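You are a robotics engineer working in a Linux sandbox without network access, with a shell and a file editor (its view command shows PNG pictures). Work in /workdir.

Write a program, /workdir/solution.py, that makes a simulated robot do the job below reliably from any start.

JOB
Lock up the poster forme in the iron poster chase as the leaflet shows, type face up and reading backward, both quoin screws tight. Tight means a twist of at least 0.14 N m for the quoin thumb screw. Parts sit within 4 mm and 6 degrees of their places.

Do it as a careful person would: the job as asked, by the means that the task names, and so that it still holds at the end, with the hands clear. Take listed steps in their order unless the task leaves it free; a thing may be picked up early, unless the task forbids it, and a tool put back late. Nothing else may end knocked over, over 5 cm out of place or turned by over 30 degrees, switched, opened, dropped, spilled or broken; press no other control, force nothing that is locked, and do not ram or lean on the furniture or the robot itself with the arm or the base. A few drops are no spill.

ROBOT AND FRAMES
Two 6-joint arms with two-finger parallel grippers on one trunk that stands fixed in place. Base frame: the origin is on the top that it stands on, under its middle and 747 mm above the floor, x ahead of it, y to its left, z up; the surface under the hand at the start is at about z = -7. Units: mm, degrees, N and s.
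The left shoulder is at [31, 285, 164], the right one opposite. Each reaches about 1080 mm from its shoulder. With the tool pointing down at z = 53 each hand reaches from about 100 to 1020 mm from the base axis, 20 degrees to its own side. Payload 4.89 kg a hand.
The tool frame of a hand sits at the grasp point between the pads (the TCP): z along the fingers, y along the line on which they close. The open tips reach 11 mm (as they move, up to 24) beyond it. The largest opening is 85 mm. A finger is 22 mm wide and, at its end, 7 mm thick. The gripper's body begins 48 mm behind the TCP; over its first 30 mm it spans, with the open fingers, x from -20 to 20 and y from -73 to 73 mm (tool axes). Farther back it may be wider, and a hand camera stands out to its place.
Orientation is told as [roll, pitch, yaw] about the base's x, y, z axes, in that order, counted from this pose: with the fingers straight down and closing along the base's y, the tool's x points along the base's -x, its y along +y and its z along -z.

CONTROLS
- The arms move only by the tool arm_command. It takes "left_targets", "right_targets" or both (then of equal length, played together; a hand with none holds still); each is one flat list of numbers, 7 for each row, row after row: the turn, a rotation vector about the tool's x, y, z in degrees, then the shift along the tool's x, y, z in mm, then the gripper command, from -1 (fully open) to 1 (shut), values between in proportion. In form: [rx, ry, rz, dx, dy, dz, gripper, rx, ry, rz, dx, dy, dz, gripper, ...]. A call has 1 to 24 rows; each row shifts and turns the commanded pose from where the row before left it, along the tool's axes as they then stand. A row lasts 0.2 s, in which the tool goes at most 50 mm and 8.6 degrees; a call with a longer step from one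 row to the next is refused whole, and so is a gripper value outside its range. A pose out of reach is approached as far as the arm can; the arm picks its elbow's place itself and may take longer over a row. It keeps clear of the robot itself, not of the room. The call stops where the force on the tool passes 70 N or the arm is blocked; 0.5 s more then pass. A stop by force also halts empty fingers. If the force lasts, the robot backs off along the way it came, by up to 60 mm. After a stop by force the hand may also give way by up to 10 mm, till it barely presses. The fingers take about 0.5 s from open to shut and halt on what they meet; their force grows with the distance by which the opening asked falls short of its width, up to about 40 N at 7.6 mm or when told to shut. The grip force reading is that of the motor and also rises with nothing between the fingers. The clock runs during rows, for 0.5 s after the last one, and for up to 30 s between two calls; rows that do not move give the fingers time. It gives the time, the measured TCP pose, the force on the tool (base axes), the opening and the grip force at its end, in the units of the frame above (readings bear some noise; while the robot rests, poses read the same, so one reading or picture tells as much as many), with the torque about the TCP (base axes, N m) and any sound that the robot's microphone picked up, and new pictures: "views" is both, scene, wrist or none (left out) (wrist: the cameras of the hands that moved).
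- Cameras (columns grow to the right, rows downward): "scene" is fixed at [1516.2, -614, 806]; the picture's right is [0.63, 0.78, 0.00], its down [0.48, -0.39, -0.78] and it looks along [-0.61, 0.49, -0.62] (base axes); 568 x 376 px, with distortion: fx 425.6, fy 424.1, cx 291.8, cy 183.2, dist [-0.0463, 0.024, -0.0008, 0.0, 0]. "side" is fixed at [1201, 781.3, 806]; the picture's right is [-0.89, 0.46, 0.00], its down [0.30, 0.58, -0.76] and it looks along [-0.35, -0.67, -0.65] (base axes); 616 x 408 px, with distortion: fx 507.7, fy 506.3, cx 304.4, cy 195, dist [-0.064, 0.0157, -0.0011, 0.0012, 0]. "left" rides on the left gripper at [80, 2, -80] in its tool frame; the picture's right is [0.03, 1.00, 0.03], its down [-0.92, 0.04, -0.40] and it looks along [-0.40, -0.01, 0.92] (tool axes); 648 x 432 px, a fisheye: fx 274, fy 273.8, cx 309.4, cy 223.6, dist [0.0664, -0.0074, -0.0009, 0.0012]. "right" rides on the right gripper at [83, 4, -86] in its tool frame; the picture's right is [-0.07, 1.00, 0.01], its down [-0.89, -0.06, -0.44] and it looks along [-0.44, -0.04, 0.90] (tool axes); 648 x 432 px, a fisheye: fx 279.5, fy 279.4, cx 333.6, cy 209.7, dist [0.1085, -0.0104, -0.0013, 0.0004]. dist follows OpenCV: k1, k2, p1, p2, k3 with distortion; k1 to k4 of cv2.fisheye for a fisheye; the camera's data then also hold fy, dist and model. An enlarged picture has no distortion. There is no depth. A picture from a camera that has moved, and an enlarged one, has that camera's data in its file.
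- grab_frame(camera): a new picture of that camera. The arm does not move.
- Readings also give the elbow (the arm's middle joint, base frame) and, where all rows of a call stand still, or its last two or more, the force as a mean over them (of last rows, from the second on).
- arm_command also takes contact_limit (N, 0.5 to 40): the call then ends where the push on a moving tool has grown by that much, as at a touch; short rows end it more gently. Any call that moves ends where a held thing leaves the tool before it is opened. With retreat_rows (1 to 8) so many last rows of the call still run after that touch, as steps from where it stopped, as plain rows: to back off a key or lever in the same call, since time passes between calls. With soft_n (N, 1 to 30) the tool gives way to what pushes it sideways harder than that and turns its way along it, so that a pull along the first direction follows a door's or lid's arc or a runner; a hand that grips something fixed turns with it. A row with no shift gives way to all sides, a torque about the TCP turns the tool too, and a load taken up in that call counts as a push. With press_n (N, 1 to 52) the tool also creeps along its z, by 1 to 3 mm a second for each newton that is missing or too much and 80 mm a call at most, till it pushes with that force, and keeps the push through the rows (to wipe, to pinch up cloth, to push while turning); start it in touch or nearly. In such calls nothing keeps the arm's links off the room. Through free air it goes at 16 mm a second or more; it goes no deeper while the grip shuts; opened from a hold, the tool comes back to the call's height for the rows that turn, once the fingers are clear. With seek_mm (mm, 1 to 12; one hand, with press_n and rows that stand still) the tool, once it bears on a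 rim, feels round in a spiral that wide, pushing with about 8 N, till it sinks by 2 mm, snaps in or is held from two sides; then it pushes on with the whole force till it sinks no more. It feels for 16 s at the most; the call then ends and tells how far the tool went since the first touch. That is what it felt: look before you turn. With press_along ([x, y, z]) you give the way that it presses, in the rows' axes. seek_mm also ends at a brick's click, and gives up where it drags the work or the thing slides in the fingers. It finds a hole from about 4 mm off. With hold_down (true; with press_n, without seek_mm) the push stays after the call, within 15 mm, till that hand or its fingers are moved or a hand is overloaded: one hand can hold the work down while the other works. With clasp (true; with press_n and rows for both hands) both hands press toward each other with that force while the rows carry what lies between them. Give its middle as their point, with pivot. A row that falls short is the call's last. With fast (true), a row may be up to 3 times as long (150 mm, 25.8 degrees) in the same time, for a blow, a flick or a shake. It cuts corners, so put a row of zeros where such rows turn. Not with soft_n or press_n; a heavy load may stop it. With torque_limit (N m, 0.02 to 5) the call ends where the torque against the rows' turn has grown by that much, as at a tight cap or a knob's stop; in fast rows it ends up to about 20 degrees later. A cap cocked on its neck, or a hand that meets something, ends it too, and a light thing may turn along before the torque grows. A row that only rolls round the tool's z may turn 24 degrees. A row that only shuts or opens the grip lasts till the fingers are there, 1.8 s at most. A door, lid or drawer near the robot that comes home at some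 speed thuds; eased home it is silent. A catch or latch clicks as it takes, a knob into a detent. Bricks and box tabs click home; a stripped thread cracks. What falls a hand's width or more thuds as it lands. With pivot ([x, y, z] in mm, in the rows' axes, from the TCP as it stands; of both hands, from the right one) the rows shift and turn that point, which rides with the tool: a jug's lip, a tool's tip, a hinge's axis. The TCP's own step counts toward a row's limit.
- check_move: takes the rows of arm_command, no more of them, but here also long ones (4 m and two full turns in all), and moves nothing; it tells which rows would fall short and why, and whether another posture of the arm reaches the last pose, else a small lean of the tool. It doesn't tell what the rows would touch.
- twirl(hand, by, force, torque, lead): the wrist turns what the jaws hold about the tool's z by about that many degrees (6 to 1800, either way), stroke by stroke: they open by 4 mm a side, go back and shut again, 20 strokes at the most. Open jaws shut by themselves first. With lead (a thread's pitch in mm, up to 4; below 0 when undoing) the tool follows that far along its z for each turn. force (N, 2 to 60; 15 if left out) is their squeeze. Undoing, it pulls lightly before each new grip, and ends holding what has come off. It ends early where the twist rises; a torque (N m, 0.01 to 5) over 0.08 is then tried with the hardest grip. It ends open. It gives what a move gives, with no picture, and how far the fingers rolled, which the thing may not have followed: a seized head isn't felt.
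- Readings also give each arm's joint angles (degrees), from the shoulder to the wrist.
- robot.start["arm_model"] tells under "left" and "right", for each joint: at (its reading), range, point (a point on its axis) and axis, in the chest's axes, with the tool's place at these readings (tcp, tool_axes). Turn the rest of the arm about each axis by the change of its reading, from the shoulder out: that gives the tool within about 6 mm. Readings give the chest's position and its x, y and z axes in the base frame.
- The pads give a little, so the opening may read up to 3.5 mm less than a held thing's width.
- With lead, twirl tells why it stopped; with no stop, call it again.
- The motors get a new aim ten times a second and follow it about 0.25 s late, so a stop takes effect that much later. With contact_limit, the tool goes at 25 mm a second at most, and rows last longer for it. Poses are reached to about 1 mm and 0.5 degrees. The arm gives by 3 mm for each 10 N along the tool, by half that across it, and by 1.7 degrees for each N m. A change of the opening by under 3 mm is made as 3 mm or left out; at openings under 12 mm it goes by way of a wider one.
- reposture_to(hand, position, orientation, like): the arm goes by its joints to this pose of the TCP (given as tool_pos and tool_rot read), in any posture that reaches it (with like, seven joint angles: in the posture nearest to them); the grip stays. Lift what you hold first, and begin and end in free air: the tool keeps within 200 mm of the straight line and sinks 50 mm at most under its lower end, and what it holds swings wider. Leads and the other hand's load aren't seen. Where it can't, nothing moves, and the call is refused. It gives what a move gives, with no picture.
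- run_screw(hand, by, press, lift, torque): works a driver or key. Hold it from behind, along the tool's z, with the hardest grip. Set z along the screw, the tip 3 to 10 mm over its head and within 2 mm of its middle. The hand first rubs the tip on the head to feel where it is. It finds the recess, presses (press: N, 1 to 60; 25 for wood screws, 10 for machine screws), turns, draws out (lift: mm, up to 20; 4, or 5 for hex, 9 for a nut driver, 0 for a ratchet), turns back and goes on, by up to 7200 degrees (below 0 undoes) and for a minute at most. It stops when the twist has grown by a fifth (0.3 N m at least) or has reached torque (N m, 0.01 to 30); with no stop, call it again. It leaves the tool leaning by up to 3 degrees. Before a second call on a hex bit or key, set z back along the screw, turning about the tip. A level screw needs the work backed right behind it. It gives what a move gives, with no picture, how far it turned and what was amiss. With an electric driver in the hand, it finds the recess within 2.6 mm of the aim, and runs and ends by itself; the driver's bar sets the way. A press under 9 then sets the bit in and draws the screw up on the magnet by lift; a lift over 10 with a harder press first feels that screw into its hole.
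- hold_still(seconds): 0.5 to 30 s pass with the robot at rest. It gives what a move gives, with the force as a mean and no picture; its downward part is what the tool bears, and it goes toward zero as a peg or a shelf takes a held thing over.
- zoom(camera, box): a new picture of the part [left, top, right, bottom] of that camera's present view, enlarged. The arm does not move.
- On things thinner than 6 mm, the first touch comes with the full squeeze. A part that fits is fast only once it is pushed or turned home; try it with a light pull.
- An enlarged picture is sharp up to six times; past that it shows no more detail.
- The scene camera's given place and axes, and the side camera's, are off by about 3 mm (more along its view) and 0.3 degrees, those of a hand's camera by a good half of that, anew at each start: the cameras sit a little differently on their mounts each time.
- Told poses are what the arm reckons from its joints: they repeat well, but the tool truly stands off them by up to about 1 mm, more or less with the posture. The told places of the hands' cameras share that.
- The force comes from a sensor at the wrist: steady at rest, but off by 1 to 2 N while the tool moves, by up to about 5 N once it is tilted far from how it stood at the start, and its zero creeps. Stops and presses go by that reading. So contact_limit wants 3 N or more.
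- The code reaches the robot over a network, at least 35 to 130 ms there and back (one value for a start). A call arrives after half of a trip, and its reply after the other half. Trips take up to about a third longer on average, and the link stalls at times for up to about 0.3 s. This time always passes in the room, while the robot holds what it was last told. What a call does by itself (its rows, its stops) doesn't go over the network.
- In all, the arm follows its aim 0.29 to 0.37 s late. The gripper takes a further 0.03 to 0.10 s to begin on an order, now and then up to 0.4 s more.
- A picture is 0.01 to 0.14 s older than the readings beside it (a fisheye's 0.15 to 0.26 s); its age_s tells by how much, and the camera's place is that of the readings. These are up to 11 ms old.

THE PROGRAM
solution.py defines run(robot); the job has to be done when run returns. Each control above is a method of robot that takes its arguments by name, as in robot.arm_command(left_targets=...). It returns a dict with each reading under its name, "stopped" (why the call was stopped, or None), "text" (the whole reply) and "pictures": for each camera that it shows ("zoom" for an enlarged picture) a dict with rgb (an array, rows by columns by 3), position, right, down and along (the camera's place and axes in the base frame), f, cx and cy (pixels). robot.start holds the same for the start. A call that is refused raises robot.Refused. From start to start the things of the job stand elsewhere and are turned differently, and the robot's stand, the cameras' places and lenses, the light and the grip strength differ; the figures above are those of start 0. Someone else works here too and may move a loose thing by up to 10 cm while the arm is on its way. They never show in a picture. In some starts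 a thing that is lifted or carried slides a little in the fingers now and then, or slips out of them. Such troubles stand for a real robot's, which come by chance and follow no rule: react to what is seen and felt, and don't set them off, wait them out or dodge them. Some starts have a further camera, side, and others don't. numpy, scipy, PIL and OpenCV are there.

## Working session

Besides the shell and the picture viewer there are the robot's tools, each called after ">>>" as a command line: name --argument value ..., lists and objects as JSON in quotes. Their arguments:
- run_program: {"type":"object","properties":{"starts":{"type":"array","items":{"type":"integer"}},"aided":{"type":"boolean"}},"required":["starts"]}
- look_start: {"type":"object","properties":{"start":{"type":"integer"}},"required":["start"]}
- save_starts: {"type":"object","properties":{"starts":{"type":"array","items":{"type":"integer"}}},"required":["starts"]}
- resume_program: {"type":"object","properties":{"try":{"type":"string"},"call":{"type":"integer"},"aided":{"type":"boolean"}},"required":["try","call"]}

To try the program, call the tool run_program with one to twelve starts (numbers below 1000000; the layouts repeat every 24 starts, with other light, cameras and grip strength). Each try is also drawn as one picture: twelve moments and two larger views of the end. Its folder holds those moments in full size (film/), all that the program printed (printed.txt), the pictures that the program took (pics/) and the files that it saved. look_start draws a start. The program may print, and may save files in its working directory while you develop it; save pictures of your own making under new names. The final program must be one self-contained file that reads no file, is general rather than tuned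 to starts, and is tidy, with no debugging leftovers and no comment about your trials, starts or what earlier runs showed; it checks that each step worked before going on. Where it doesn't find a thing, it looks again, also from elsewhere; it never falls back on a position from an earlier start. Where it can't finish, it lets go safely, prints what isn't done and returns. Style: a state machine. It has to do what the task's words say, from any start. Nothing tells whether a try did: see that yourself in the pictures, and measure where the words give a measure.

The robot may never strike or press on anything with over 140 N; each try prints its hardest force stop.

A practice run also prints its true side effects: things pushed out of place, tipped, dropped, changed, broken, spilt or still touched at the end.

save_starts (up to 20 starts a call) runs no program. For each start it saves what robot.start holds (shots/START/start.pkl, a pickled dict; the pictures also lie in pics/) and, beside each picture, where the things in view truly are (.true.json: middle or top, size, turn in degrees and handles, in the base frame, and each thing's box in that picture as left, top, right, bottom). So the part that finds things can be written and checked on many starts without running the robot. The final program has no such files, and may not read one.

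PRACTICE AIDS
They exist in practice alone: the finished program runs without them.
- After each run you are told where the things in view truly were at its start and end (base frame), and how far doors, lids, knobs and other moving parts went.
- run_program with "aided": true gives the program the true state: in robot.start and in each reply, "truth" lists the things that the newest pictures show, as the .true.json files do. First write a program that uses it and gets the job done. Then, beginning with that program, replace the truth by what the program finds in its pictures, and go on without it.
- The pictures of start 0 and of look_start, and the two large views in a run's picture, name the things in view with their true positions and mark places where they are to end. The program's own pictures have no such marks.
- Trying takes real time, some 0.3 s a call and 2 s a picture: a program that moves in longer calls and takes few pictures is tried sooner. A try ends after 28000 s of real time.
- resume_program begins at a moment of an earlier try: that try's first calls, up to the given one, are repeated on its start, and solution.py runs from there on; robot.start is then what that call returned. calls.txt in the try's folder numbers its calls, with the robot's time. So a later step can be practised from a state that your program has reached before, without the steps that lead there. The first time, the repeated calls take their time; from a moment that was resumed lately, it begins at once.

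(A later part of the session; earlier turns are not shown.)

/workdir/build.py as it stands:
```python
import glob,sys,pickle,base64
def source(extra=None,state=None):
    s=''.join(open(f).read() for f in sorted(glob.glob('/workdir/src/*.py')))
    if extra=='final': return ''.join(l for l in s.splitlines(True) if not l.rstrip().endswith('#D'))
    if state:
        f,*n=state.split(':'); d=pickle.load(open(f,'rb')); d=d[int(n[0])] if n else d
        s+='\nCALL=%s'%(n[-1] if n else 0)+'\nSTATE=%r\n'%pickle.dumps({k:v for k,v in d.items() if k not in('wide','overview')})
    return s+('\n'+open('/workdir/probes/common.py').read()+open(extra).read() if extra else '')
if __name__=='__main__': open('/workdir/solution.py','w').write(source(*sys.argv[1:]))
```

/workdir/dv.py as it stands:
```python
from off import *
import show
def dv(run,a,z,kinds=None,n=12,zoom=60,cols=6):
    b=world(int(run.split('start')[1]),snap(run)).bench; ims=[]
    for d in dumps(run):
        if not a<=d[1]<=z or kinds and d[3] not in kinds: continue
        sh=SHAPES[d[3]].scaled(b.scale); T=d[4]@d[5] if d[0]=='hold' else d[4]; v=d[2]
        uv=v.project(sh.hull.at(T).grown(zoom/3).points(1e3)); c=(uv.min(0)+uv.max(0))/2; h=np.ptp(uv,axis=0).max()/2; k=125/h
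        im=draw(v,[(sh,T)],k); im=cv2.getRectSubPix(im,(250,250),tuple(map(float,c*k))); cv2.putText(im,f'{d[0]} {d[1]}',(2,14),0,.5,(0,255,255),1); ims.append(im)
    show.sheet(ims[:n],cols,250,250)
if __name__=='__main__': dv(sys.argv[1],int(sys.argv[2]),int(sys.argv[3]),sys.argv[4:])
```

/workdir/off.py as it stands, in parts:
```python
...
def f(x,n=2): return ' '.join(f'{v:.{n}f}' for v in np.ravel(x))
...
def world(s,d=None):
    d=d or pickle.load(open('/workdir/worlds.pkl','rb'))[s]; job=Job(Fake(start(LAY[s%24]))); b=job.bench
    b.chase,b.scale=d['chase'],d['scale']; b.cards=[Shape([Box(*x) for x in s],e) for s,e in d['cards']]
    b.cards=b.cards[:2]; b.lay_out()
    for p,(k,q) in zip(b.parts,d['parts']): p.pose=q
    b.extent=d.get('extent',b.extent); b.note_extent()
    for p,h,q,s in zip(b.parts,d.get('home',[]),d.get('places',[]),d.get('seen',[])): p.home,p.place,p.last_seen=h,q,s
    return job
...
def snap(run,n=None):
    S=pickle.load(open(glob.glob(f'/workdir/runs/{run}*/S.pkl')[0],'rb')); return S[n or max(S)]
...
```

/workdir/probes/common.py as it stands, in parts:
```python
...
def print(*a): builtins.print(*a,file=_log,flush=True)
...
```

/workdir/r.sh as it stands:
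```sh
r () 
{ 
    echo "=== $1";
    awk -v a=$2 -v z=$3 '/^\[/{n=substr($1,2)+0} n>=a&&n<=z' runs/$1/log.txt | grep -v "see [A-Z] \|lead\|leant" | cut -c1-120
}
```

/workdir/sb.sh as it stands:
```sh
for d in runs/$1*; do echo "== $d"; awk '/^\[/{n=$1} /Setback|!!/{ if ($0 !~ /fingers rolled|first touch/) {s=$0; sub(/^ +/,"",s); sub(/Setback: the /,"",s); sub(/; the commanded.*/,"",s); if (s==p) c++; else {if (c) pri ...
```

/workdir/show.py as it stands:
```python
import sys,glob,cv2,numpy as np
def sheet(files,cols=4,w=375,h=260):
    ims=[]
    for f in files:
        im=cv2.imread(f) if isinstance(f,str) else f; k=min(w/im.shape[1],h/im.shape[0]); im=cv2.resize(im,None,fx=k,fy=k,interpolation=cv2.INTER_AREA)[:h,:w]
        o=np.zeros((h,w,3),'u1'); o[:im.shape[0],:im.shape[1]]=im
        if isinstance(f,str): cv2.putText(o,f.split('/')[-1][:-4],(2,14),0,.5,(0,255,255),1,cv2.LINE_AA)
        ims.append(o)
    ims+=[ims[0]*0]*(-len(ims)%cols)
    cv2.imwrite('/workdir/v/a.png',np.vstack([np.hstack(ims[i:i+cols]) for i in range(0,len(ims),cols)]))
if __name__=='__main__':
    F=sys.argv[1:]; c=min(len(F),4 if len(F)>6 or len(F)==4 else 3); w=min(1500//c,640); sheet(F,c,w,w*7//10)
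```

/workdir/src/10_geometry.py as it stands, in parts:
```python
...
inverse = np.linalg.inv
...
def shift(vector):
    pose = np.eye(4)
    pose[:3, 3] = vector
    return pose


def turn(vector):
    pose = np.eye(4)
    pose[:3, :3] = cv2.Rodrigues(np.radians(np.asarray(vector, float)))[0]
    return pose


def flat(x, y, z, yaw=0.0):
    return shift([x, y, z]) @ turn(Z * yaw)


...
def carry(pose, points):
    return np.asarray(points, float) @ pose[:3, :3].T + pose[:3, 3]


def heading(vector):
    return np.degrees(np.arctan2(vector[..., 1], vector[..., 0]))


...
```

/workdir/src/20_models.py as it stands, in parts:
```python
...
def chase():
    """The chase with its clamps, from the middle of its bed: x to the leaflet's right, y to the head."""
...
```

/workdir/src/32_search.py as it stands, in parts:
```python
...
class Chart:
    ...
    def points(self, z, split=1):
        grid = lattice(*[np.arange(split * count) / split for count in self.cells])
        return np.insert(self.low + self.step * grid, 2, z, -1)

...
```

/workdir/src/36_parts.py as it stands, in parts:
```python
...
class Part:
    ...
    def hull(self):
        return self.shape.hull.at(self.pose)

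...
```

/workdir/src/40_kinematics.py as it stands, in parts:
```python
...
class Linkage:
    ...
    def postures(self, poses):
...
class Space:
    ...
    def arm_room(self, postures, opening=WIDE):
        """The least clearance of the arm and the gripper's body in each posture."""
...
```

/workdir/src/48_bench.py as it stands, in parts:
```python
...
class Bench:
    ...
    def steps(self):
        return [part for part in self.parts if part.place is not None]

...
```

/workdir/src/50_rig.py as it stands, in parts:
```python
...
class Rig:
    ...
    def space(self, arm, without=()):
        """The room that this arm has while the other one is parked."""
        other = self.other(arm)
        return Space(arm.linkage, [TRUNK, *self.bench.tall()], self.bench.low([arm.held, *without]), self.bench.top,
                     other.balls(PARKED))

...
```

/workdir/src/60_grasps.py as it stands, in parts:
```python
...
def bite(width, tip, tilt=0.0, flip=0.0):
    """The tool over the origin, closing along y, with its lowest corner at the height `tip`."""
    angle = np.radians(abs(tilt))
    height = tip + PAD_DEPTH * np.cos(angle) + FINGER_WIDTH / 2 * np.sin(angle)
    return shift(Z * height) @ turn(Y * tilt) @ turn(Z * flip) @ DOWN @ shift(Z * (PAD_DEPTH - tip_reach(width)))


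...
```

>>> run_program --starts '[193,194,199,200,203,204,205,206,208,209,212,213]'

```text
start 193: the program ran to its end; ended at 1767 s after 914 calls; force stops 0; side effects: none; picture: runs/036_start193/film.png
truly, at the start (base frame, mm): poster letter p middle [766.0, -447.0, 5.0], turned -128.0 degrees; poster letter r middle [671.0, -424.0, 5.0], turned 149.0 degrees; poster letter i middle [584.0, -414.0, 5.0], turned 16.0 degrees; poster letter n middle [925.0, -373.0, 5.0], turned -164.0 degrees; poster letter t middle [871.0, -471.0, 5.0], turned -175.0 degrees; poster letter s middle [608.0, -338.0, 5.0], turned -81.0 degrees; poster letter a middle [767.0, -316.0, 5.0], turned 176.0 degrees; poster letter l middle [884.0, -215.0, 5.0], turned -127.0 degrees; poster letter e middle [837.0, -326.0, 5.0], turned -10.0 degrees; beech furniture stick middle [715.0, 73.0, 1.0], turned -94.0 degrees; beech furniture stick middle [765.0, 91.0, 1.0], turned -82.0 degrees; brass rule middle [711.0, -590.0, 5.0], turned -30.0 degrees; red side stick middle [662.0, 193.0, 1.0], turned 102.0 degrees; steel quoin middle [989.0, -84.0, 5.0], turned 120.0 degrees; steel quoin middle [654.0, 369.0, 5.0], turned 164.0 degrees; quoin thumb screw middle [868.0, -128.0, 7.0], turned -48.0 degrees
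truly, at the end (base frame, mm): poster letter p middle [661.0, -111.0, 17.0], turned 86.0 degrees; poster letter r middle [658.0, -143.0, 17.0], turned 86.0 degrees; poster letter i middle [656.0, -168.0, 17.0], turned -94.0 degrees; poster letter n middle [655.0, -194.0, 17.0], turned 86.0 degrees; poster letter t middle [652.0, -227.0, 17.0], turned 86.0 degrees; poster letter s middle [726.0, -118.0, 17.0], turned 86.0 degrees; poster letter a middle [723.0, -157.0, 17.0], turned 86.0 degrees; poster letter l middle [720.0, -194.0, 17.0], turned 86.0 degrees; poster letter e middle [717.0, -229.0, 17.0], turned 86.0 degrees; beech furniture stick middle [757.0, -175.0, 14.0], turned -94.0 degrees; beech furniture stick middle [621.0, -165.0, 14.0], turned -94.0 degrees; brass rule middle [689.0, -170.0, 17.0], turned 86.0 degrees; red side stick middle [707.0, -88.0, 14.0], turned -5.0 degrees; steel quoin middle [707.0, -69.0, 18.0], turned 175.0 degrees; steel quoin middle [777.0, -177.0, 18.0], turned -95.0 degrees; quoin thumb screw middle [777.0, -177.0, 30.0], turned -22.0 degrees
locked {0: 2, 14: 2}

start 194: the program ran to its end; ended at 1786 s after 940 calls; force stops 0; side effects: none; picture: runs/036_start194/film.png
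truly, at the start (base frame, mm): poster letter p middle [919.0, -460.0, 2.0], turned -78.0 degrees; poster letter r middle [779.0, -505.0, 2.0], turned -166.0 degrees; poster letter i middle [664.0, -564.0, 2.0], turned -118.0 degrees; poster letter n middle [704.0, -283.0, 2.0], turned -73.0 degrees; poster letter t middle [916.0, -389.0, 2.0], turned 76.0 degrees; poster letter s middle [996.0, -302.0, 2.0], turned -68.0 degrees; poster letter a middle [788.0, -289.0, 2.0], turned -99.0 degrees; poster letter l middle [661.0, -473.0, 2.0], turned -54.0 degrees; poster letter e middle [727.0, -402.0, 2.0], turned -48.0 degrees; beech furniture stick middle [812.0, 118.0, -1.0], turned -94.0 degrees; beech furniture stick middle [769.0, 105.0, -1.0], turned 84.0 degrees; brass rule middle [892.0, 117.0, 2.0], turned 89.0 degrees; red side stick middle [713.0, 147.0, -1.0], turned 77.0 degrees; steel quoin middle [990.0, -43.0, 3.0], turned 90.0 degrees; steel quoin middle [779.0, -617.0, 3.0], turned -159.0 degrees; quoin thumb screw middle [956.0, 384.0, 4.0], turned 51.0 degrees
truly, at the end (base frame, mm): poster letter p middle [745.0, -85.0, 15.0], turned 83.0 degrees; poster letter r middle [741.0, -116.0, 15.0], turned 83.0 degrees; poster letter i middle [738.0, -140.0, 15.0], turned -97.0 degrees; poster letter n middle [735.0, -165.0, 15.0], turned 83.0 degrees; poster letter t middle [731.0, -197.0, 15.0], turned 83.0 degrees; poster letter s middle [808.0, -94.0, 15.0], turned 83.0 degrees; poster letter a middle [803.0, -133.0, 15.0], turned 83.0 degrees; poster letter l middle [799.0, -169.0, 15.0], turned 83.0 degrees; poster letter e middle [795.0, -202.0, 15.0], turned 83.0 degrees; beech furniture stick middle [704.0, -136.0, 11.0], turned -97.0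 degrees; beech furniture stick middle [836.0, -152.0, 11.0], turned -97.0 degrees; brass rule middle [770.0, -144.0, 15.0], turned 83.0 degrees; red side stick middle [791.0, -65.0, 11.0], turned -7.0 degrees; steel quoin middle [794.0, -45.0, 15.0], turned 172.0 degrees; steel quoin middle [856.0, -154.0, 15.0], turned -98.0 degrees; quoin thumb screw middle [856.0, -154.0, 27.0], turned 132.0 degrees
locked {12: 2}

start 199: the program ran to its end; ended at 1975 s after 1121 calls; force stops 0; side effects: none; picture: runs/036_start199/film.png
truly, at the start (base frame, mm): poster letter p middle [968.0, -447.0, 3.0], turned 77.0 degrees; poster letter r middle [892.0, -274.0, 3.0], turned 71.0 degrees; poster letter i middle [940.0, -205.0, 3.0], turned 146.0 degrees; poster letter n middle [795.0, -358.0, 3.0], turned -83.0 degrees; poster letter t middle [756.0, -434.0, 3.0], turned -68.0 degrees; poster letter s middle [733.0, -304.0, 3.0], turned 141.0 degrees; poster letter a middle [853.0, -526.0, 3.0], turned 74.0 degrees; poster letter l middle [974.0, -358.0, 3.0], turned -88.0 degrees; poster letter e middle [901.0, -380.0, 3.0], turned -95.0 degrees; beech furniture stick middle [971.0, 286.0, -1.0], turned -156.0 degrees; beech furniture stick middle [722.0, -510.0, -1.0], turned -16.0 degrees; brass rule middle [849.0, 136.0, 3.0], turned -82.0 degrees; red side stick middle [864.0, 431.0, -1.0], turned 165.0 degrees; steel quoin middle [1052.0, -31.0, 3.0], turned 27.0 degrees; steel quoin middle [707.0, 149.0, 3.0], turned 92.0 degrees; quoin thumb screw middle [908.0, 224.0, 4.0], turned -166.0 degrees
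truly, at the end (base frame, mm): poster letter p middle [751.0, -50.0, 14.0], turned 86.0 degrees; poster letter r middle [749.0, -79.0, 14.0], turned 86.0 degrees; poster letter i middle [747.0, -101.0, 14.0], turned -94.0 degrees; poster letter n middle [745.0, -125.0, 14.0], turned 86.0 degrees; poster letter t middle [743.0, -154.0, 14.0], turned 86.0 degrees; poster letter s middle [810.0, -56.0, 14.0], turned 86.0 degrees; poster letter a middle [807.0, -92.0, 14.0], turned 86.0 degrees; poster letter l middle [804.0, -125.0, 14.0], turned 86.0 degrees; poster letter e middle [802.0, -156.0, 14.0], turned 86.0 degrees; beech furniture stick middle [837.0, -108.0, 11.0], turned 86.0 degrees; beech furniture stick middle [716.0, -99.0, 11.0], turned 86.0 degrees; brass rule middle [776.0, -103.0, 14.0], turned -94.0 degrees; red side stick middle [793.0, -30.0, 11.0], turned -5.0 degrees; steel quoin middle [856.0, -110.0, 14.0], turned 84.0 degrees; steel quoin middle [793.0, -12.0, 14.0], turned 175.0 degrees; quoin thumb screw middle [793.0, -12.0, 25.0], turned -105.0 degrees
locked {6: 2, 7: 3, 11: 2}

start 200: the program ran to its end; ended at 1523 s after 890 calls; force stops 0; side effects: none; picture: runs/036_start200/film.png
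truly, at the start (base frame, mm): poster letter p middle [949.0, -258.0, 5.0], turned 172.0 degrees; poster letter r middle [715.0, -261.0, 5.0], turned 31.0 degrees; poster letter i middle [813.0, -298.0, 5.0], turned -108.0 degrees; poster letter n middle [952.0, 9.0, 5.0], turned 62.0 degrees; poster letter t middle [1020.0, -399.0, 5.0], turned 84.0 degrees; poster letter s middle [1009.0, -181.0, 5.0], turned 135.0 degrees; poster letter a middle [790.0, -235.0, 5.0], turned 157.0 degrees; poster letter l middle [875.0, -359.0, 5.0], turned 96.0 degrees; poster letter e middle [713.0, -396.0, 5.0], turned -179.0 degrees; beech furniture stick middle [757.0, 209.0, 1.0], turned -99.0 degrees; beech furniture stick middle [803.0, 231.0, 1.0], turned 93.0 degrees; brass rule middle [874.0, -509.0, 5.0], turned 169.0 degrees; red side stick middle [686.0, 190.0, 1.0], turned 101.0 degrees; steel quoin middle [986.0, 186.0, 5.0], turned 151.0 degrees; steel quoin middle [967.0, 321.0, 5.0], turned 32.0 degrees; quoin thumb screw middle [765.0, 482.0, 7.0], turned -37.0 degrees
truly, at the end (base frame, mm): poster letter p middle [735.0, 12.0, 16.0], turned 92.0 degrees; poster letter r middle [736.0, -20.0, 16.0], turned 92.0 degrees; poster letter i middle [737.0, -43.0, 16.0], turned -88.0 degrees; poster letter n middle [738.0, -67.0, 16.0], turned 92.0 degrees; poster letter t middle [739.0, -96.0, 16.0], turned 92.0 degrees; poster letter s middle [795.0, 10.0, 16.0], turned 92.0 degrees; poster letter a middle [796.0, -27.0, 16.0], turned 92.0 degrees; poster letter l middle [798.0, -61.0, 16.0], turned 92.0 degrees; poster letter e middle [799.0, -92.0, 16.0], turned 92.0 degrees; beech furniture stick middle [829.0, -39.0, 13.0], turned 92.0 degrees; beech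 furniture stick middle [705.0, -43.0, 13.0], turned 92.0 degrees; brass rule middle [767.0, -42.0, 16.0], turned -88.0 degrees; red side stick middle [775.0, 36.0, 13.0], turned -179.0 degrees; steel quoin middle [858.0, 223.0, 5.0], turned -159.0 degrees; steel quoin middle [874.0, 268.0, 5.0], turned 30.0 degrees; quoin thumb screw middle [765.0, 482.0, 7.0], turned -37.0 degrees
Not done: the side stick is not in its place {1: 3, 7: 2, 11: 2, 12: 24}

start 203: the program ran to its end; ended at 2211 s after 1117 calls; force stops 0; side effects: none; picture: runs/036_start203/film.png
truly, at the start (base frame, mm): poster letter p middle [683.0, -612.0, 2.0], turned 57.0 degrees; poster letter r middle [849.0, -420.0, 2.0], turned 150.0 degrees; poster letter i middle [1073.0, -326.0, 2.0], turned -16.0 degrees; poster letter n middle [748.0, -485.0, 2.0], turned 90.0 degrees; poster letter t middle [819.0, -314.0, 2.0], turned 170.0 degrees; poster letter s middle [952.0, -126.0, 2.0], turned -137.0 degrees; poster letter a middle [943.0, -360.0, 2.0], turned 74.0 degrees; poster letter l middle [985.0, -197.0, 2.0], turned 78.0 degrees; poster letter e middle [734.0, -380.0, 2.0], turned 144.0 degrees; beech furniture stick middle [920.0, 368.0, -1.0], turned -126.0 degrees; beech furniture stick middle [957.0, 56.0, -1.0], turned -160.0 degrees; brass rule middle [797.0, 117.0, 2.0], turned 89.0 degrees; red side stick middle [737.0, 248.0, -1.0], turned -84.0 degrees; steel quoin middle [946.0, 179.0, 3.0], turned -24.0 degrees; steel quoin middle [871.0, -531.0, 3.0], turned 173.0 degrees; quoin thumb screw middle [743.0, 84.0, 4.0], turned 124.0 degrees
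truly, at the end (base frame, mm): poster letter p middle [742.0, -77.0, 14.0], turned 88.0 degrees; poster letter r middle [742.0, -107.0, 14.0], turned 88.0 degrees; poster letter i middle [741.0, -131.0, 14.0], turned -92.0 degrees; poster letter n middle [740.0, -155.0, 14.0], turned 88.0 degrees; poster letter t middle [739.0, -185.0, 14.0], turned 88.0 degrees; poster letter s middle [803.0, -82.0, 14.0], turned 88.0 degrees; poster letter a middle [801.0, -118.0, 14.0], turned 88.0 degrees; poster letter l middle [800.0, -153.0, 14.0], turned 88.0 degrees; poster letter e middle [800.0, -185.0, 14.0], turned 88.0 degrees; beech furniture stick middle [708.0, -130.0, 10.0], turned 88.0 degrees; beech furniture stick middle [834.0, -134.0, 10.0], turned -92.0 degrees; brass rule middle [771.0, -132.0, 14.0], turned 88.0 degrees; red side stick middle [784.0, -56.0, 10.0], turned 178.0 degrees; steel quoin middle [784.0, -38.0, 14.0], turned 177.0 degrees; steel quoin middle [853.0, -134.0, 14.0], turned -93.0 degrees; quoin thumb screw middle [853.0, -134.0, 26.0], turned -25.0 degrees
locked {1: 3, 4: 2}

start 204: the program ran to its end; ended at 1907 s after 1057 calls; force stops 0; side effects: none; picture: runs/036_start204/film.png
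truly, at the start (base frame, mm): poster letter p middle [682.0, -135.0, 5.0], turned -136.0 degrees; poster letter r middle [966.0, -191.0, 5.0], turned 152.0 degrees; poster letter i middle [770.0, -132.0, 5.0], turned 114.0 degrees; poster letter n middle [861.0, -150.0, 5.0], turned -114.0 degrees; poster letter t middle [953.0, 109.0, 5.0], turned -97.0 degrees; poster letter s middle [757.0, -335.0, 5.0], turned 77.0 degrees; poster letter a middle [686.0, -328.0, 5.0], turned -164.0 degrees; poster letter l middle [780.0, -238.0, 5.0], turned 35.0 degrees; poster letter e middle [1046.0, -245.0, 5.0], turned 8.0 degrees; beech furniture stick middle [814.0, 559.0, 1.0], turned -10.0 degrees; beech furniture stick middle [771.0, 251.0, 1.0], turned 29.0 degrees; brass rule middle [952.0, 12.0, 5.0], turned 123.0 degrees; red side stick middle [727.0, -469.0, 1.0], turned 141.0 degrees; steel quoin middle [970.0, 271.0, 5.0], turned -107.0 degrees; steel quoin middle [690.0, 278.0, 5.0], turned 75.0 degrees; quoin thumb screw middle [692.0, 422.0, 6.0], turned 94.0 degrees
truly, at the end (base frame, mm): poster letter p middle [728.0, 58.0, 17.0], turned 88.0 degrees; poster letter r middle [727.0, 26.0, 17.0], turned 88.0 degrees; poster letter i middle [726.0, 1.0, 17.0], turned -92.0 degrees; poster letter n middle [725.0, -24.0, 17.0], turned 88.0 degrees; poster letter t middle [724.0, -56.0, 17.0], turned 88.0 degrees; poster letter s middle [791.0, 53.0, 17.0], turned 88.0 degrees; poster letter a middle [790.0, 15.0, 17.0], turned 88.0 degrees; poster letter l middle [789.0, -21.0, 17.0], turned 88.0 degrees; poster letter e middle [788.0, -55.0, 17.0], turned 88.0 degrees; beech furniture stick middle [824.0, -1.0, 13.0], turned -92.0 degrees; beech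 furniture stick middle [691.0, 3.0, 13.0], turned 88.0 degrees; brass rule middle [758.0, 1.0, 17.0], turned 88.0 degrees; red side stick middle [771.0, 82.0, 13.0], turned -2.0 degrees; steel quoin middle [844.0, -2.0, 17.0], turned -93.0 degrees; steel quoin middle [772.0, 101.0, 17.0], turned -3.0 degrees; quoin thumb screw middle [844.0, -2.0, 29.0], turned 5.0 degrees
locked {1: 5, 5: 2}

start 205: the program ran to its end; ended at 2441 s after 1247 calls; force stops 0; side effects: none; picture: runs/036_start205/film.png
truly, at the start (base frame, mm): poster letter p middle [856.0, -563.0, 7.0], turned 129.0 degrees; poster letter r middle [741.0, -281.0, 7.0], turned 124.0 degrees; poster letter i middle [672.0, -278.0, 7.0], turned 166.0 degrees; poster letter n middle [880.0, -357.0, 7.0], turned 96.0 degrees; poster letter t middle [952.0, -412.0, 7.0], turned -13.0 degrees; poster letter s middle [814.0, -235.0, 7.0], turned -6.0 degrees; poster letter a middle [951.0, -171.0, 7.0], turned -148.0 degrees; poster letter l middle [923.0, -285.0, 7.0], turned -49.0 degrees; poster letter e middle [973.0, -66.0, 7.0], turned -44.0 degrees; beech furniture stick middle [702.0, 409.0, 4.0], turned -93.0 degrees; beech furniture stick middle [698.0, 212.0, 4.0], turned 102.0 degrees; brass rule middle [932.0, 432.0, 7.0], turned -76.0 degrees; red side stick middle [1028.0, 105.0, 4.0], turned -70.0 degrees; steel quoin middle [874.0, 214.0, 8.0], turned 88.0 degrees; steel quoin middle [773.0, -433.0, 8.0], turned -170.0 degrees; quoin thumb screw middle [741.0, 104.0, 9.0], turned -145.0 degrees
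truly, at the end (base frame, mm): poster letter p middle [736.0, 2.0, 19.0], turned 91.0 degrees; poster letter r middle [737.0, -29.0, 19.0], turned 91.0 degrees; poster letter i middle [738.0, -52.0, 19.0], turned 91.0 degrees; poster letter n middle [738.0, -77.0, 19.0], turned 91.0 degrees; poster letter t middle [739.0, -108.0, 19.0], turned 91.0 degrees; poster letter s middle [798.0, 1.0, 19.0], turned 91.0 degrees; poster letter a middle [799.0, -36.0, 19.0], turned 91.0 degrees; poster letter l middle [800.0, -72.0, 19.0], turned 91.0 degrees; poster letter e middle [801.0, -105.0, 19.0], turned 91.0 degrees; beech furniture stick middle [704.0, -53.0, 16.0], turned -89.0 degrees; beech furniture stick middle [833.0, -50.0, 16.0], turned 91.0 degrees; brass rule middle [769.0, -52.0, 19.0], turned 91.0 degrees; red side stick middle [777.0, 27.0, 16.0], turned -179.0 degrees; steel quoin middle [777.0, 46.0, 20.0], turned -180.0 degrees; steel quoin middle [853.0, -50.0, 20.0], turned -90.0 degrees; quoin thumb screw middle [777.0, 46.0, 31.0], turned -87.0 degrees
locked {7: 2, 11: 7, 13: 2, 16: 5}

start 206: the program ran to its end; ended at 1919 s after 996 calls; force stops 0; side effects: none; picture: runs/036_start206/film.png
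truly, at the start (base frame, mm): poster letter p middle [661.0, -225.0, 7.0], turned -35.0 degrees; poster letter r middle [760.0, -462.0, 7.0], turned -154.0 degrees; poster letter i middle [836.0, -372.0, 7.0], turned -48.0 degrees; poster letter n middle [732.0, -253.0, 7.0], turned -18.0 degrees; poster letter t middle [828.0, -231.0, 7.0], turned -31.0 degrees; poster letter s middle [954.0, -60.0, 7.0], turned 92.0 degrees; poster letter a middle [694.0, -326.0, 7.0], turned 79.0 degrees; poster letter l middle [837.0, -508.0, 7.0], turned 38.0 degrees; poster letter e middle [1002.0, -202.0, 7.0], turned -43.0 degrees; beech furniture stick middle [941.0, 42.0, 3.0], turned -58.0 degrees; beech furniture stick middle [701.0, 419.0, 3.0], turned 50.0 degrees; brass rule middle [787.0, 206.0, 7.0], turned 119.0 degrees; red side stick middle [709.0, 187.0, 3.0], turned -87.0 degrees; steel quoin middle [982.0, 162.0, 7.0], turned 0.0 degrees; steel quoin middle [679.0, -506.0, 7.0], turned 91.0 degrees; quoin thumb screw middle [665.0, 308.0, 9.0], turned -171.0 degrees
truly, at the end (base frame, mm): poster letter p middle [712.0, -15.0, 19.0], turned 88.0 degrees; poster letter r middle [711.0, -46.0, 19.0], turned 88.0 degrees; poster letter i middle [711.0, -70.0, 19.0], turned 88.0 degrees; poster letter n middle [710.0, -94.0, 19.0], turned 88.0 degrees; poster letter t middle [709.0, -125.0, 19.0], turned 88.0 degrees; poster letter s middle [774.0, -20.0, 19.0], turned 88.0 degrees; poster letter a middle [773.0, -57.0, 19.0], turned 88.0 degrees; poster letter l middle [772.0, -92.0, 19.0], turned 88.0 degrees; poster letter e middle [771.0, -125.0, 19.0], turned 88.0 degrees; beech furniture stick middle [806.0, -73.0, 15.0], turned -92.0 degrees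; beech furniture stick middle [677.0, -68.0, 15.0], turned 88.0 degrees; brass rule middle [742.0, -71.0, 19.0], turned 88.0 degrees; red side stick middle [755.0, 7.0, 15.0], turned 178.0 degrees; steel quoin middle [756.0, 26.0, 19.0], turned 177.0 degrees; steel quoin middle [825.0, -74.0, 19.0], turned -93.0 degrees; quoin thumb screw middle [756.0, 26.0, 31.0], turned -48.0 degrees
locked {0: 3, 7: 3}

start 208: the program ran to its end; ended at 1799 s after 941 calls; force stops 0; side effects: none; picture: runs/036_start208/film.png
truly, at the start (base frame, mm): poster letter p middle [824.0, -278.0, 9.0], turned -179.0 degrees; poster letter r middle [665.0, -300.0, 9.0], turned -157.0 degrees; poster letter i middle [1027.0, -258.0, 9.0], turned -24.0 degrees; poster letter n middle [579.0, -43.0, 9.0], turned -110.0 degrees; poster letter t middle [835.0, -383.0, 9.0], turned 115.0 degrees; poster letter s middle [792.0, -210.0, 9.0], turned 20.0 degrees; poster letter a middle [906.0, -450.0, 9.0], turned -7.0 degrees; poster letter l middle [922.0, -210.0, 9.0], turned 169.0 degrees; poster letter e middle [672.0, -379.0, 9.0], turned 4.0 degrees; beech furniture stick middle [951.0, 116.0, 5.0], turned 51.0 degrees; beech furniture stick middle [778.0, 198.0, 5.0], turned 54.0 degrees; brass rule middle [702.0, 464.0, 9.0], turned -121.0 degrees; red side stick middle [680.0, 201.0, 5.0], turned 95.0 degrees; steel quoin middle [997.0, 372.0, 9.0], turned -35.0 degrees; steel quoin middle [742.0, -524.0, 9.0], turned 4.0 degrees; quoin thumb screw middle [876.0, 278.0, 11.0], turned -5.0 degrees
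truly, at the end (base frame, mm): poster letter p middle [724.0, 13.0, 20.0], turned 89.0 degrees; poster letter r middle [724.0, -16.0, 20.0], turned 89.0 degrees; poster letter i middle [724.0, -39.0, 20.0], turned -91.0 degrees; poster letter n middle [724.0, -63.0, 20.0], turned 89.0 degrees; poster letter t middle [723.0, -92.0, 20.0], turned 89.0 degrees; poster letter s middle [785.0, 11.0, 20.0], turned 89.0 degrees; poster letter a middle [784.0, -25.0, 20.0], turned 89.0 degrees; poster letter l middle [783.0, -59.0, 20.0], turned 89.0 degrees; poster letter e middle [783.0, -90.0, 20.0], turned 89.0 degrees; beech furniture stick middle [816.0, -40.0, 17.0], turned -92.0 degrees; beech furniture stick middle [692.0, -39.0, 17.0], turned -91.0 degrees; brass rule middle [754.0, -39.0, 20.0], turned 89.0 degrees; red side stick middle [765.0, 36.0, 17.0], turned -1.0 degrees; steel quoin middle [764.0, 54.0, 21.0], turned -1.0 degrees; steel quoin middle [834.0, -41.0, 21.0], turned 88.0 degrees; quoin thumb screw middle [764.0, 54.0, 32.0], turned -136.0 degrees
locked {1: 3, 11: 2}

start 209: the program ran to its end; ended at 1751 s after 891 calls; force stops 0; side effects: none; picture: runs/036_start209/film.png
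truly, at the start (base frame, mm): poster letter p middle [933.0, -464.0, 2.0], turned -50.0 degrees; poster letter r middle [975.0, -355.0, 2.0], turned -25.0 degrees; poster letter i middle [982.0, -160.0, 2.0], turned -161.0 degrees; poster letter n middle [857.0, -360.0, 2.0], turned 134.0 degrees; poster letter t middle [782.0, -603.0, 2.0], turned -127.0 degrees; poster letter s middle [674.0, -423.0, 2.0], turned -136.0 degrees; poster letter a middle [740.0, -314.0, 2.0], turned 16.0 degrees; poster letter l middle [664.0, -331.0, 2.0], turned -24.0 degrees; poster letter e middle [785.0, -458.0, 2.0], turned -63.0 degrees; beech furniture stick middle [938.0, 179.0, -1.0], turned 72.0 degrees; beech furniture stick middle [1021.0, 1.0, -1.0], turned -124.0 degrees; brass rule middle [709.0, 126.0, 2.0], turned 107.0 degrees; red side stick middle [649.0, 134.0, -1.0], turned 89.0 degrees; steel quoin middle [827.0, 111.0, 3.0], turned 84.0 degrees; steel quoin middle [743.0, -517.0, 3.0], turned 179.0 degrees; quoin thumb screw middle [961.0, 376.0, 4.0], turned 42.0 degrees
truly, at the end (base frame, mm): poster letter p middle [700.0, -79.0, 15.0], turned 89.0 degrees; poster letter r middle [699.0, -112.0, 15.0], turned 89.0 degrees; poster letter i middle [699.0, -137.0, 15.0], turned -91.0 degrees; poster letter n middle [699.0, -163.0, 15.0], turned 89.0 degrees; poster letter t middle [698.0, -196.0, 15.0], turned 89.0 degrees; poster letter s middle [765.0, -82.0, 15.0], turned 89.0 degrees; poster letter a middle [765.0, -121.0, 15.0], turned 89.0 degrees; poster letter l middle [764.0, -159.0, 15.0], turned 89.0 degrees; poster letter e middle [764.0, -194.0, 15.0], turned 89.0 degrees; beech furniture stick middle [664.0, -136.0, 11.0], turned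 89.0 degrees; beech furniture stick middle [800.0, -138.0, 11.0], turned -91.0 degrees; brass rule middle [732.0, -137.0, 15.0], turned 89.0 degrees; red side stick middle [744.0, -53.0, 11.0], turned -2.0 degrees; steel quoin middle [743.0, -34.0, 16.0], turned 178.0 degrees; steel quoin middle [821.0, -138.0, 16.0], turned -91.0 degrees; quoin thumb screw middle [821.0, -138.0, 28.0], turned 41.0 degrees
locked {}

start 212: the program ran to its end; ended at 2211 s after 1149 calls; force stops 0; side effects: none; picture: runs/036_start212/film.png
truly, at the start (base frame, mm): poster letter p middle [877.0, -322.0, 11.0], turned 139.0 degrees; poster letter r middle [1031.0, -125.0, 11.0], turned -119.0 degrees; poster letter i middle [663.0, -343.0, 11.0], turned 45.0 degrees; poster letter n middle [861.0, -214.0, 11.0], turned 106.0 degrees; poster letter t middle [766.0, -175.0, 11.0], turned -3.0 degrees; poster letter s middle [681.0, -229.0, 11.0], turned -125.0 degrees; poster letter a middle [994.0, -47.0, 11.0], turned 98.0 degrees; poster letter l middle [801.0, -340.0, 11.0], turned -162.0 degrees; poster letter e middle [798.0, -269.0, 11.0], turned -95.0 degrees; beech furniture stick middle [840.0, 215.0, 7.0], turned 84.0 degrees; beech furniture stick middle [1015.0, 272.0, 7.0], turned -148.0 degrees; brass rule middle [959.0, 137.0, 11.0], turned -62.0 degrees; red side stick middle [785.0, 234.0, 7.0], turned 78.0 degrees; steel quoin middle [889.0, 533.0, 11.0], turned 10.0 degrees; steel quoin middle [862.0, -452.0, 11.0], turned 7.0 degrees; quoin thumb screw middle [942.0, 370.0, 13.0], turned -128.0 degrees
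truly, at the end (base frame, mm): poster letter p middle [748.0, 40.0, 22.0], turned 85.0 degrees; poster letter r middle [746.0, 11.0, 22.0], turned 85.0 degrees; poster letter i middle [744.0, -13.0, 22.0], turned 85.0 degrees; poster letter n middle [742.0, -37.0, 22.0], turned 85.0 degrees; poster letter t middle [739.0, -67.0, 22.0], turned 85.0 degrees; poster letter s middle [808.0, 33.0, 22.0], turned 85.0 degrees; poster letter a middle [805.0, -4.0, 22.0], turned 85.0 degrees; poster letter l middle [802.0, -38.0, 22.0], turned 85.0 degrees; poster letter e middle [799.0, -70.0, 22.0], turned 85.0 degrees; beech furniture stick middle [711.0, -10.0, 19.0], turned -95.0 degrees; beech furniture stick middle [836.0, -21.0, 19.0], turned 85.0 degrees; brass rule middle [774.0, -15.0, 22.0], turned -95.0 degrees; red side stick middle [792.0, 61.0, 19.0], turned -6.0 degrees; steel quoin middle [794.0, 78.0, 23.0], turned -6.0 degrees; steel quoin middle [855.0, -23.0, 23.0], turned -96.0 degrees; quoin thumb screw middle [855.0, -23.0, 34.0], turned 2.0 degrees
locked {0: 2, 1: 2, 7: 3, 9: 5}

start 213: the program ran to its end; ended at 1296 s after 667 calls; force stops 0; side effects: none; picture: runs/036_start213/film.png
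truly, at the start (base frame, mm): poster letter p middle [1072.0, -89.0, 6.0], turned -85.0 degrees; poster letter r middle [755.0, -176.0, 6.0], turned 26.0 degrees; poster letter i middle [999.0, -101.0, 6.0], turned 68.0 degrees; poster letter n middle [739.0, -435.0, 6.0], turned 49.0 degrees; poster letter t middle [911.0, -373.0, 6.0], turned -62.0 degrees; poster letter s middle [950.0, -33.0, 6.0], turned 70.0 degrees; poster letter a middle [786.0, -84.0, 6.0], turned -99.0 degrees; poster letter l middle [906.0, -111.0, 6.0], turned 139.0 degrees; poster letter e middle [729.0, -270.0, 6.0], turned 74.0 degrees; beech furniture stick middle [759.0, 356.0, 2.0], turned -89.0 degrees; beech furniture stick middle [974.0, 78.0, 2.0], turned -85.0 degrees; brass rule middle [802.0, 285.0, 6.0], turned 87.0 degrees; red side stick middle [697.0, 464.0, 2.0], turned 98.0 degrees; steel quoin middle [877.0, 294.0, 6.0], turned -93.0 degrees; steel quoin middle [841.0, -283.0, 6.0], turned -34.0 degrees; quoin thumb screw middle [847.0, 393.0, 7.0], turned -158.0 degrees
truly, at the end (base frame, mm): poster letter p middle [744.0, 105.0, 17.0], turned 92.0 degrees; poster letter r middle [745.0, 77.0, 17.0], turned 92.0 degrees; poster letter i middle [746.0, 55.0, 17.0], turned 92.0 degrees; poster letter n middle [747.0, 32.0, 17.0], turned 92.0 degrees; poster letter t middle [748.0, 3.0, 17.0], turned 92.0 degrees; poster letter s middle [950.0, -33.0, 6.0], turned 70.0 degrees; poster letter a middle [873.0, -209.0, 6.0], turned -88.0 degrees; poster letter l middle [906.0, -111.0, 6.0], turned 139.0 degrees; poster letter e middle [729.0, -270.0, 6.0], turned 74.0 degrees; beech furniture stick middle [715.0, 54.0, 14.0], turned -88.0 degrees; beech furniture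 stick middle [974.0, 78.0, 2.0], turned -85.0 degrees; brass rule middle [779.0, 56.0, 16.0], turned -88.0 degrees; red side stick middle [714.0, -137.0, 2.0], turned 122.0 degrees; steel quoin middle [855.0, 310.0, 6.0], turned -178.0 degrees; steel quoin middle [841.0, -283.0, 6.0], turned -34.0 degrees; quoin thumb screw middle [847.0, 393.0, 7.0], turned -158.0 degrees
Not done: the rule is not in its place {1: 4, 5: 2, 6: 18}
```

```bash
cd /workdir; bash sb.sh 036 | grep -v "held thing left" | cut -c1-130; source r.sh; r 036_start200 800 900 | grep -v "hold \|grip " | head -50;  r 036_start213 560 640 | grep -v "hold \|grip " | head -50
```

```text
== runs/036_start193
[8] chase was not seen well.
[169] letter N does not lie as it was thought to.
[696] quoin has slipped out of the jaws.
== runs/036_start194
[598] side stick is not where it was.
== runs/036_start199
[279] left arm has no room where it is to go.
[402] side stick has slipped out of the jaws.
== runs/036_start200
[752] beech stick is not where it was.
[875] Setback: there is no room round the quoin.
[886] Setback: no hand can take the side stick.
[886] side stick is out of reach. x3
== runs/036_start203
[296] letter N does not lie as it was thought to.
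[370] letter R has slipped out of the jaws.
== runs/036_start204
[181] Setback: something is in the way beside the rule.
[460] letter P has slipped out of the jaws.
== runs/036_start205
[148] letter N does not lie as it was thought to.
[600] Setback: something is in the way of the quoin. x3
[895] quoin has slipped out of the jaws.
[1003] screw has slipped out of the jaws.
[1037] screw has slipped out of the jaws.
== runs/036_start206
[51] beech stick has slipped out of the jaws.
== runs/036_start208
[584] beech stick is not where it was.
== runs/036_start209
[155] letter N is not where it was.
== runs/036_start212
[105] beech stick is not where it was.
[662] letter A is not where it was. x2
== runs/036_start213
[233] letter T has slipped out of the jaws.
[304] letter N does not lie as it was thought to.
[601] rule is not where it was.
[662] Setback: no hand can take the rule.
[663] rule is out of reach. x2
=== 036_start200
[808] PLAN side stick t 1368.2
  side stick left 393 16 stage
  see side stick 0.84 moved 0.1 0.5 0.0 at 51.8 -177.2
  lowered 0.3 off -0.0 0.1 0.3 F 1.4 -0.7 1.9
[825] PLAN side stick t 1392.9
  side stick left 43 9 in
  see side stick 0.86 moved 0.4 0.4 0.4 at -0.5 -228.8
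  see side stick 0.82 moved -1.9 0.1 0.0 at 1.3 -5.7
[847] PUSH side stick t 1418.6
  pushed False open 32 7.7 5.8 F 0.6 -0.2 0.1
  see side stick 0.55 moved 1.9 -1.6 -0.9 at -0.5 -0.2
[858] INSPECT quoin t 1432.8
  see beech stick 0.86 moved -0.9 -0.7 0.0 at 0.0 0.4
  rides? I 0.71 0.90 2.2 120
  see rule 0.82 moved -0.4 -0.4 -0.1 at -0.2 0.1
  see beech stick 0.75 moved -0.0 0.9 0.1 at -0.2 -0.1
  see side stick 0.74 moved -0.5 0.9 0.1 at -0.1 -1.0
[864] PUSH beech stick t 1440.5
  pushed False open 0 2.1 3.2 F 5.1 -0.9 0.9
  see beech stick 0.70 moved -0.5 0.9 -0.1 at 0.7 0.5
[875] PLAN quoin t 1463.8
  quoin left 372 0 stage
  see quoin 0.83 moved 0.7 -1.3 0.1 at 304.1 -37.8
Setback: there is no room round the quoin.
[879] RECOVER quoin t 1476.0
[880] INSPECT quoin t 1477.7
  see beech stick 0.78 moved -0.2 0.1 -0.0 at 0.1 0.6
  rides? T 0.68 0.80 3.7 121
  see rule 0.83 moved -0.1 0.2 -0.0 at -0.0 0.2
  see beech stick 0.68 moved 0.5 -0.6 0.1 at 0.1 0.0
  see side stick 0.70 moved -0.1 0.0 0.0 at -0.0 -1.1
  rides? side stick 0.69 0.80 5.7 121
[886] PLAN side stick t 1484.5
Setback: no hand can take the side stick.
[886] RECOVER side stick t 1484.5
[886] RAKE side stick t 1484.5
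Setback: the side stick is out of reach.
[886] RECOVER side stick t 1484.5
[886] RAKE side stick t 1484.5
Setback: the side stick is out of reach.
[886] RECOVER side stick t 1484.5
[886] RAKE side stick t 1484.5
Setback: the side stick is out of reach.
[886] LEAVE side stick t 1484.5
Not done: the side stick is not in its place; the quoin is not in its place; the quoin is not in its place; the screw is
=== 036_start213
[576] PLAN rule t 1119.0
  rule left 75 9 in
  see rule 0.83 moved 0.1 0.1 0.2 at 303.4 -141.0
  lowered -0.1 off -0.5 0.4 -0.1 F 0.0 -0.5 -1.9
  slid -0.3 -15.8 1.1 F -0.4 0.3 -2.2
  see rule 0.81 moved 0.4 0.2 -0.2 at -0.1 -16.2
[601] PUSH rule t 1154.5
  pushed True open 0 18.3 9.8 F 1.2 0.6 0.2
  see rule 0.38 moved -0.5 1.4 0.5 at 1.3 0.4
Setback: the rule is not where it was.
[611] RECOVER rule t 1169.2
[611] SEARCH rule t 1169.2
  found 772 56 12 92 0.00
[617] PLAN rule t 1180.0
  A right 1 0 stage
  lowered 0.6 off -0.4 0.4 0.6 F 0.6 -0.1 1.2
[640] PLAN rule t 1220.0
  quoin left 13 6 stage
  see quoin 0.89 moved 0.2 -0.1 -0.1 at -78.3 -135.3
  lowered 0.4 off 0.2 -0.3 0.4 F -0.5 -0.2 -2.2
```

```bash
cd /workdir && awk '$1>=600 && $1<=612' runs/036_start213/calls2.txt | cut -c1-170; grep "^bed" runs/036_start213/log.txt; grep -h "rides?" runs/03[4-6]*/log.txt | awk '{n=NF; if ($(n-1)>3.5 && $(n-2)>0.72) print}' | sort -k2 | head -30; python dv.py 036_start213 595 620 rule; grep -h -B3 "^  pushed" runs/03[4-6]*/log.txt | grep -A1 "PUSH rule" | grep pushed | awk '{print $2,$4,$5,$6}' | sort | uniq -c | sort -rn | head -40 | column -c 160
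```

```text
600 left arm_command 790.4 53.7 75.6 P 20 722 76 -3 -8 68 F -0.5 -0.4 -0.2 o 16.3 
602 left arm_command 811.2 56.4 72.9 P 17 724 73 -0 0 71 F -1.0 0.3 -0.1 o 0.0 
603 left arm_command 811.5 56.5 57.9 P 17 724 58 0 0 71 F -0.1 -0.1 0.1 o 0.0 
604 left arm_command 811.4 56.6 56.5 P 17 724 56 0 0 71 F -0.2 0.2 0.4 o 0.0 
605 left arm_command 811.0 56.7 33.1 P 17 723 33 0 0 71 F -0.2 0.5 0.7 o 0.0 
606 left arm_command 801.2 56.9 33.3 P 17 714 33 0 0 71 F 1.2 0.6 0.2 o 0.0 stopped in row 10 (left hand): the force on the tool changed by as much as was asked; the comm
607 left arm_command 808.5 56.9 33.2 P 17 721 33 -0 0 71 F -1.1 0.4 0.6 o 0.0 
608 left arm_command 808.1 57.0 73.1 P 17 721 73 0 0 71 F -0.3 0.1 -0.7 o 0.0 
609 left arm_command 808.1 57.0 72.9 P 17 721 73 0 0 71 F -0.2 0.4 -0.7 o 60.0 
610 left arm_command 808.1 57.0 72.9 P 17 721 73 0 0 71 F -0.4 0.1 -0.8 o 60.0 
612 left arm_command 792.9 41.5 200.6 P 18 714 201 0 0 12 F -0.9 0.3 0.0 o 60.0 
bed right 6.5 [-0.1  0.2  1. ] 6.0
bed left 5.8 [0.2 0.6 0.8] 6.0
  rides? L 0.57 0.80 5.8 121
  rides? L 0.75 0.81 3.7 125
  rides? T 0.68 0.80 3.7 121
  rides? rule 0.73 0.80 3.6 135
  rides? side stick 0.69 0.80 5.7 121
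  rides? side stick 0.77 0.84 3.6 121bash: column: command not found
```

View /workdir/v/a.png

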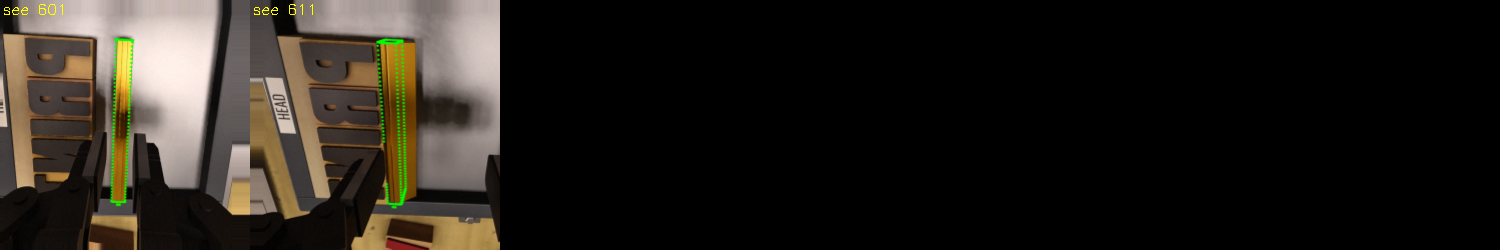

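```bash
cd /workdir && grep -h -A1 "PUSH rule" runs/03[4-6]*/log.txt | grep pushed | awk '{print $2,$4}' | sort | uniq -c; cat > t1.py <<'E'
from off import *
job=world(8,snap('036_start200')); p=job.bench.steps[12]; print(carry(inverse(p.place),p.hull.points(1e3)).round(1))
job=world(21,snap('036_start213',601)); b=job.bench; part=b.steps[6]; way=part.place[:3,1]
fr=flat(*(part.middle-20*way)[:2],b.chase[2,3],heading(way))
for arm in job.rig.arms:
    sp=job.rig.space(arm,[part])
    for yaw in (0,30,60,90,120,150):
        print(arm.name,yaw,[f([sp.arm_room(arm.linkage.postures([shift(s*way)@fr@turn(Z*yaw)@bite(0,2,t,fl) for s in (0,18)]),60).min() for t in range(-24,25,8)],0) for fl in (0,180)])
E
OMP_NUM_THREADS=1 python t1.py
```

```text
      1 False 50
      2 True 0
     31 True 50
[[-80.  -10.2   2.1]
 [-80.9  -7.4  17.2]
 [-79.8   4.9  -0.7]
 [-80.7   7.7  14.4]
 [ 80.5 -10.8  12. ]
 [ 79.5  -8.   27.1]
 [ 80.7   4.3   9.2]
 [ 79.8   7.1  24.3]]
right 0 ['-1000 -1000 -1000 -22 -1 1 -9', '-1000 -1000 -1000 -22 -1 1 -9']
right 30 ['-1000 -1000 -1000 -1000 -1000 -1000 -1000', '-1000 -1000 -1000 -22 2 6 -7']
right 60 ['-1000 -1000 -1000 -22 3 9 6', '-1000 -1000 -1000 -22 3 9 6']
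right 90 ['-1000 -1000 -36 -22 -3 5 8', '-1000 -1000 -36 -22 -3 5 8']
right 120 ['-40 -30 -25 -22 -21 -24 -31', '-40 -30 -25 -22 -21 -24 -31']
right 150 ['-16 -7 -9 -22 -38 -1000 -1000', '-16 -7 -9 -22 -38 -1000 -1000']
left 0 ['-1000 -14 10 8 -21 -48 -51', '-1000 -14 10 8 -21 -48 -51']
left 30 ['-13 7 12 8 -19 -35 -53', '-13 7 12 8 -19 -35 -53']
left 60 ['10 13 12 8 -7 -9 -20', '10 13 12 8 -7 -9 -20']
left 90 ['-10 -1 6 8 6 -1 -15', '-10 -1 6 8 6 -1 -15']
left 120 ['-46 -29 -8 8 7 -12 -1000', '-46 -29 -8 8 7 -12 -1000']
left 150 ['-54 -46 -17 8 8 -27 -1000', '-54 -46 -17 8 8 -1000 -1000']
```

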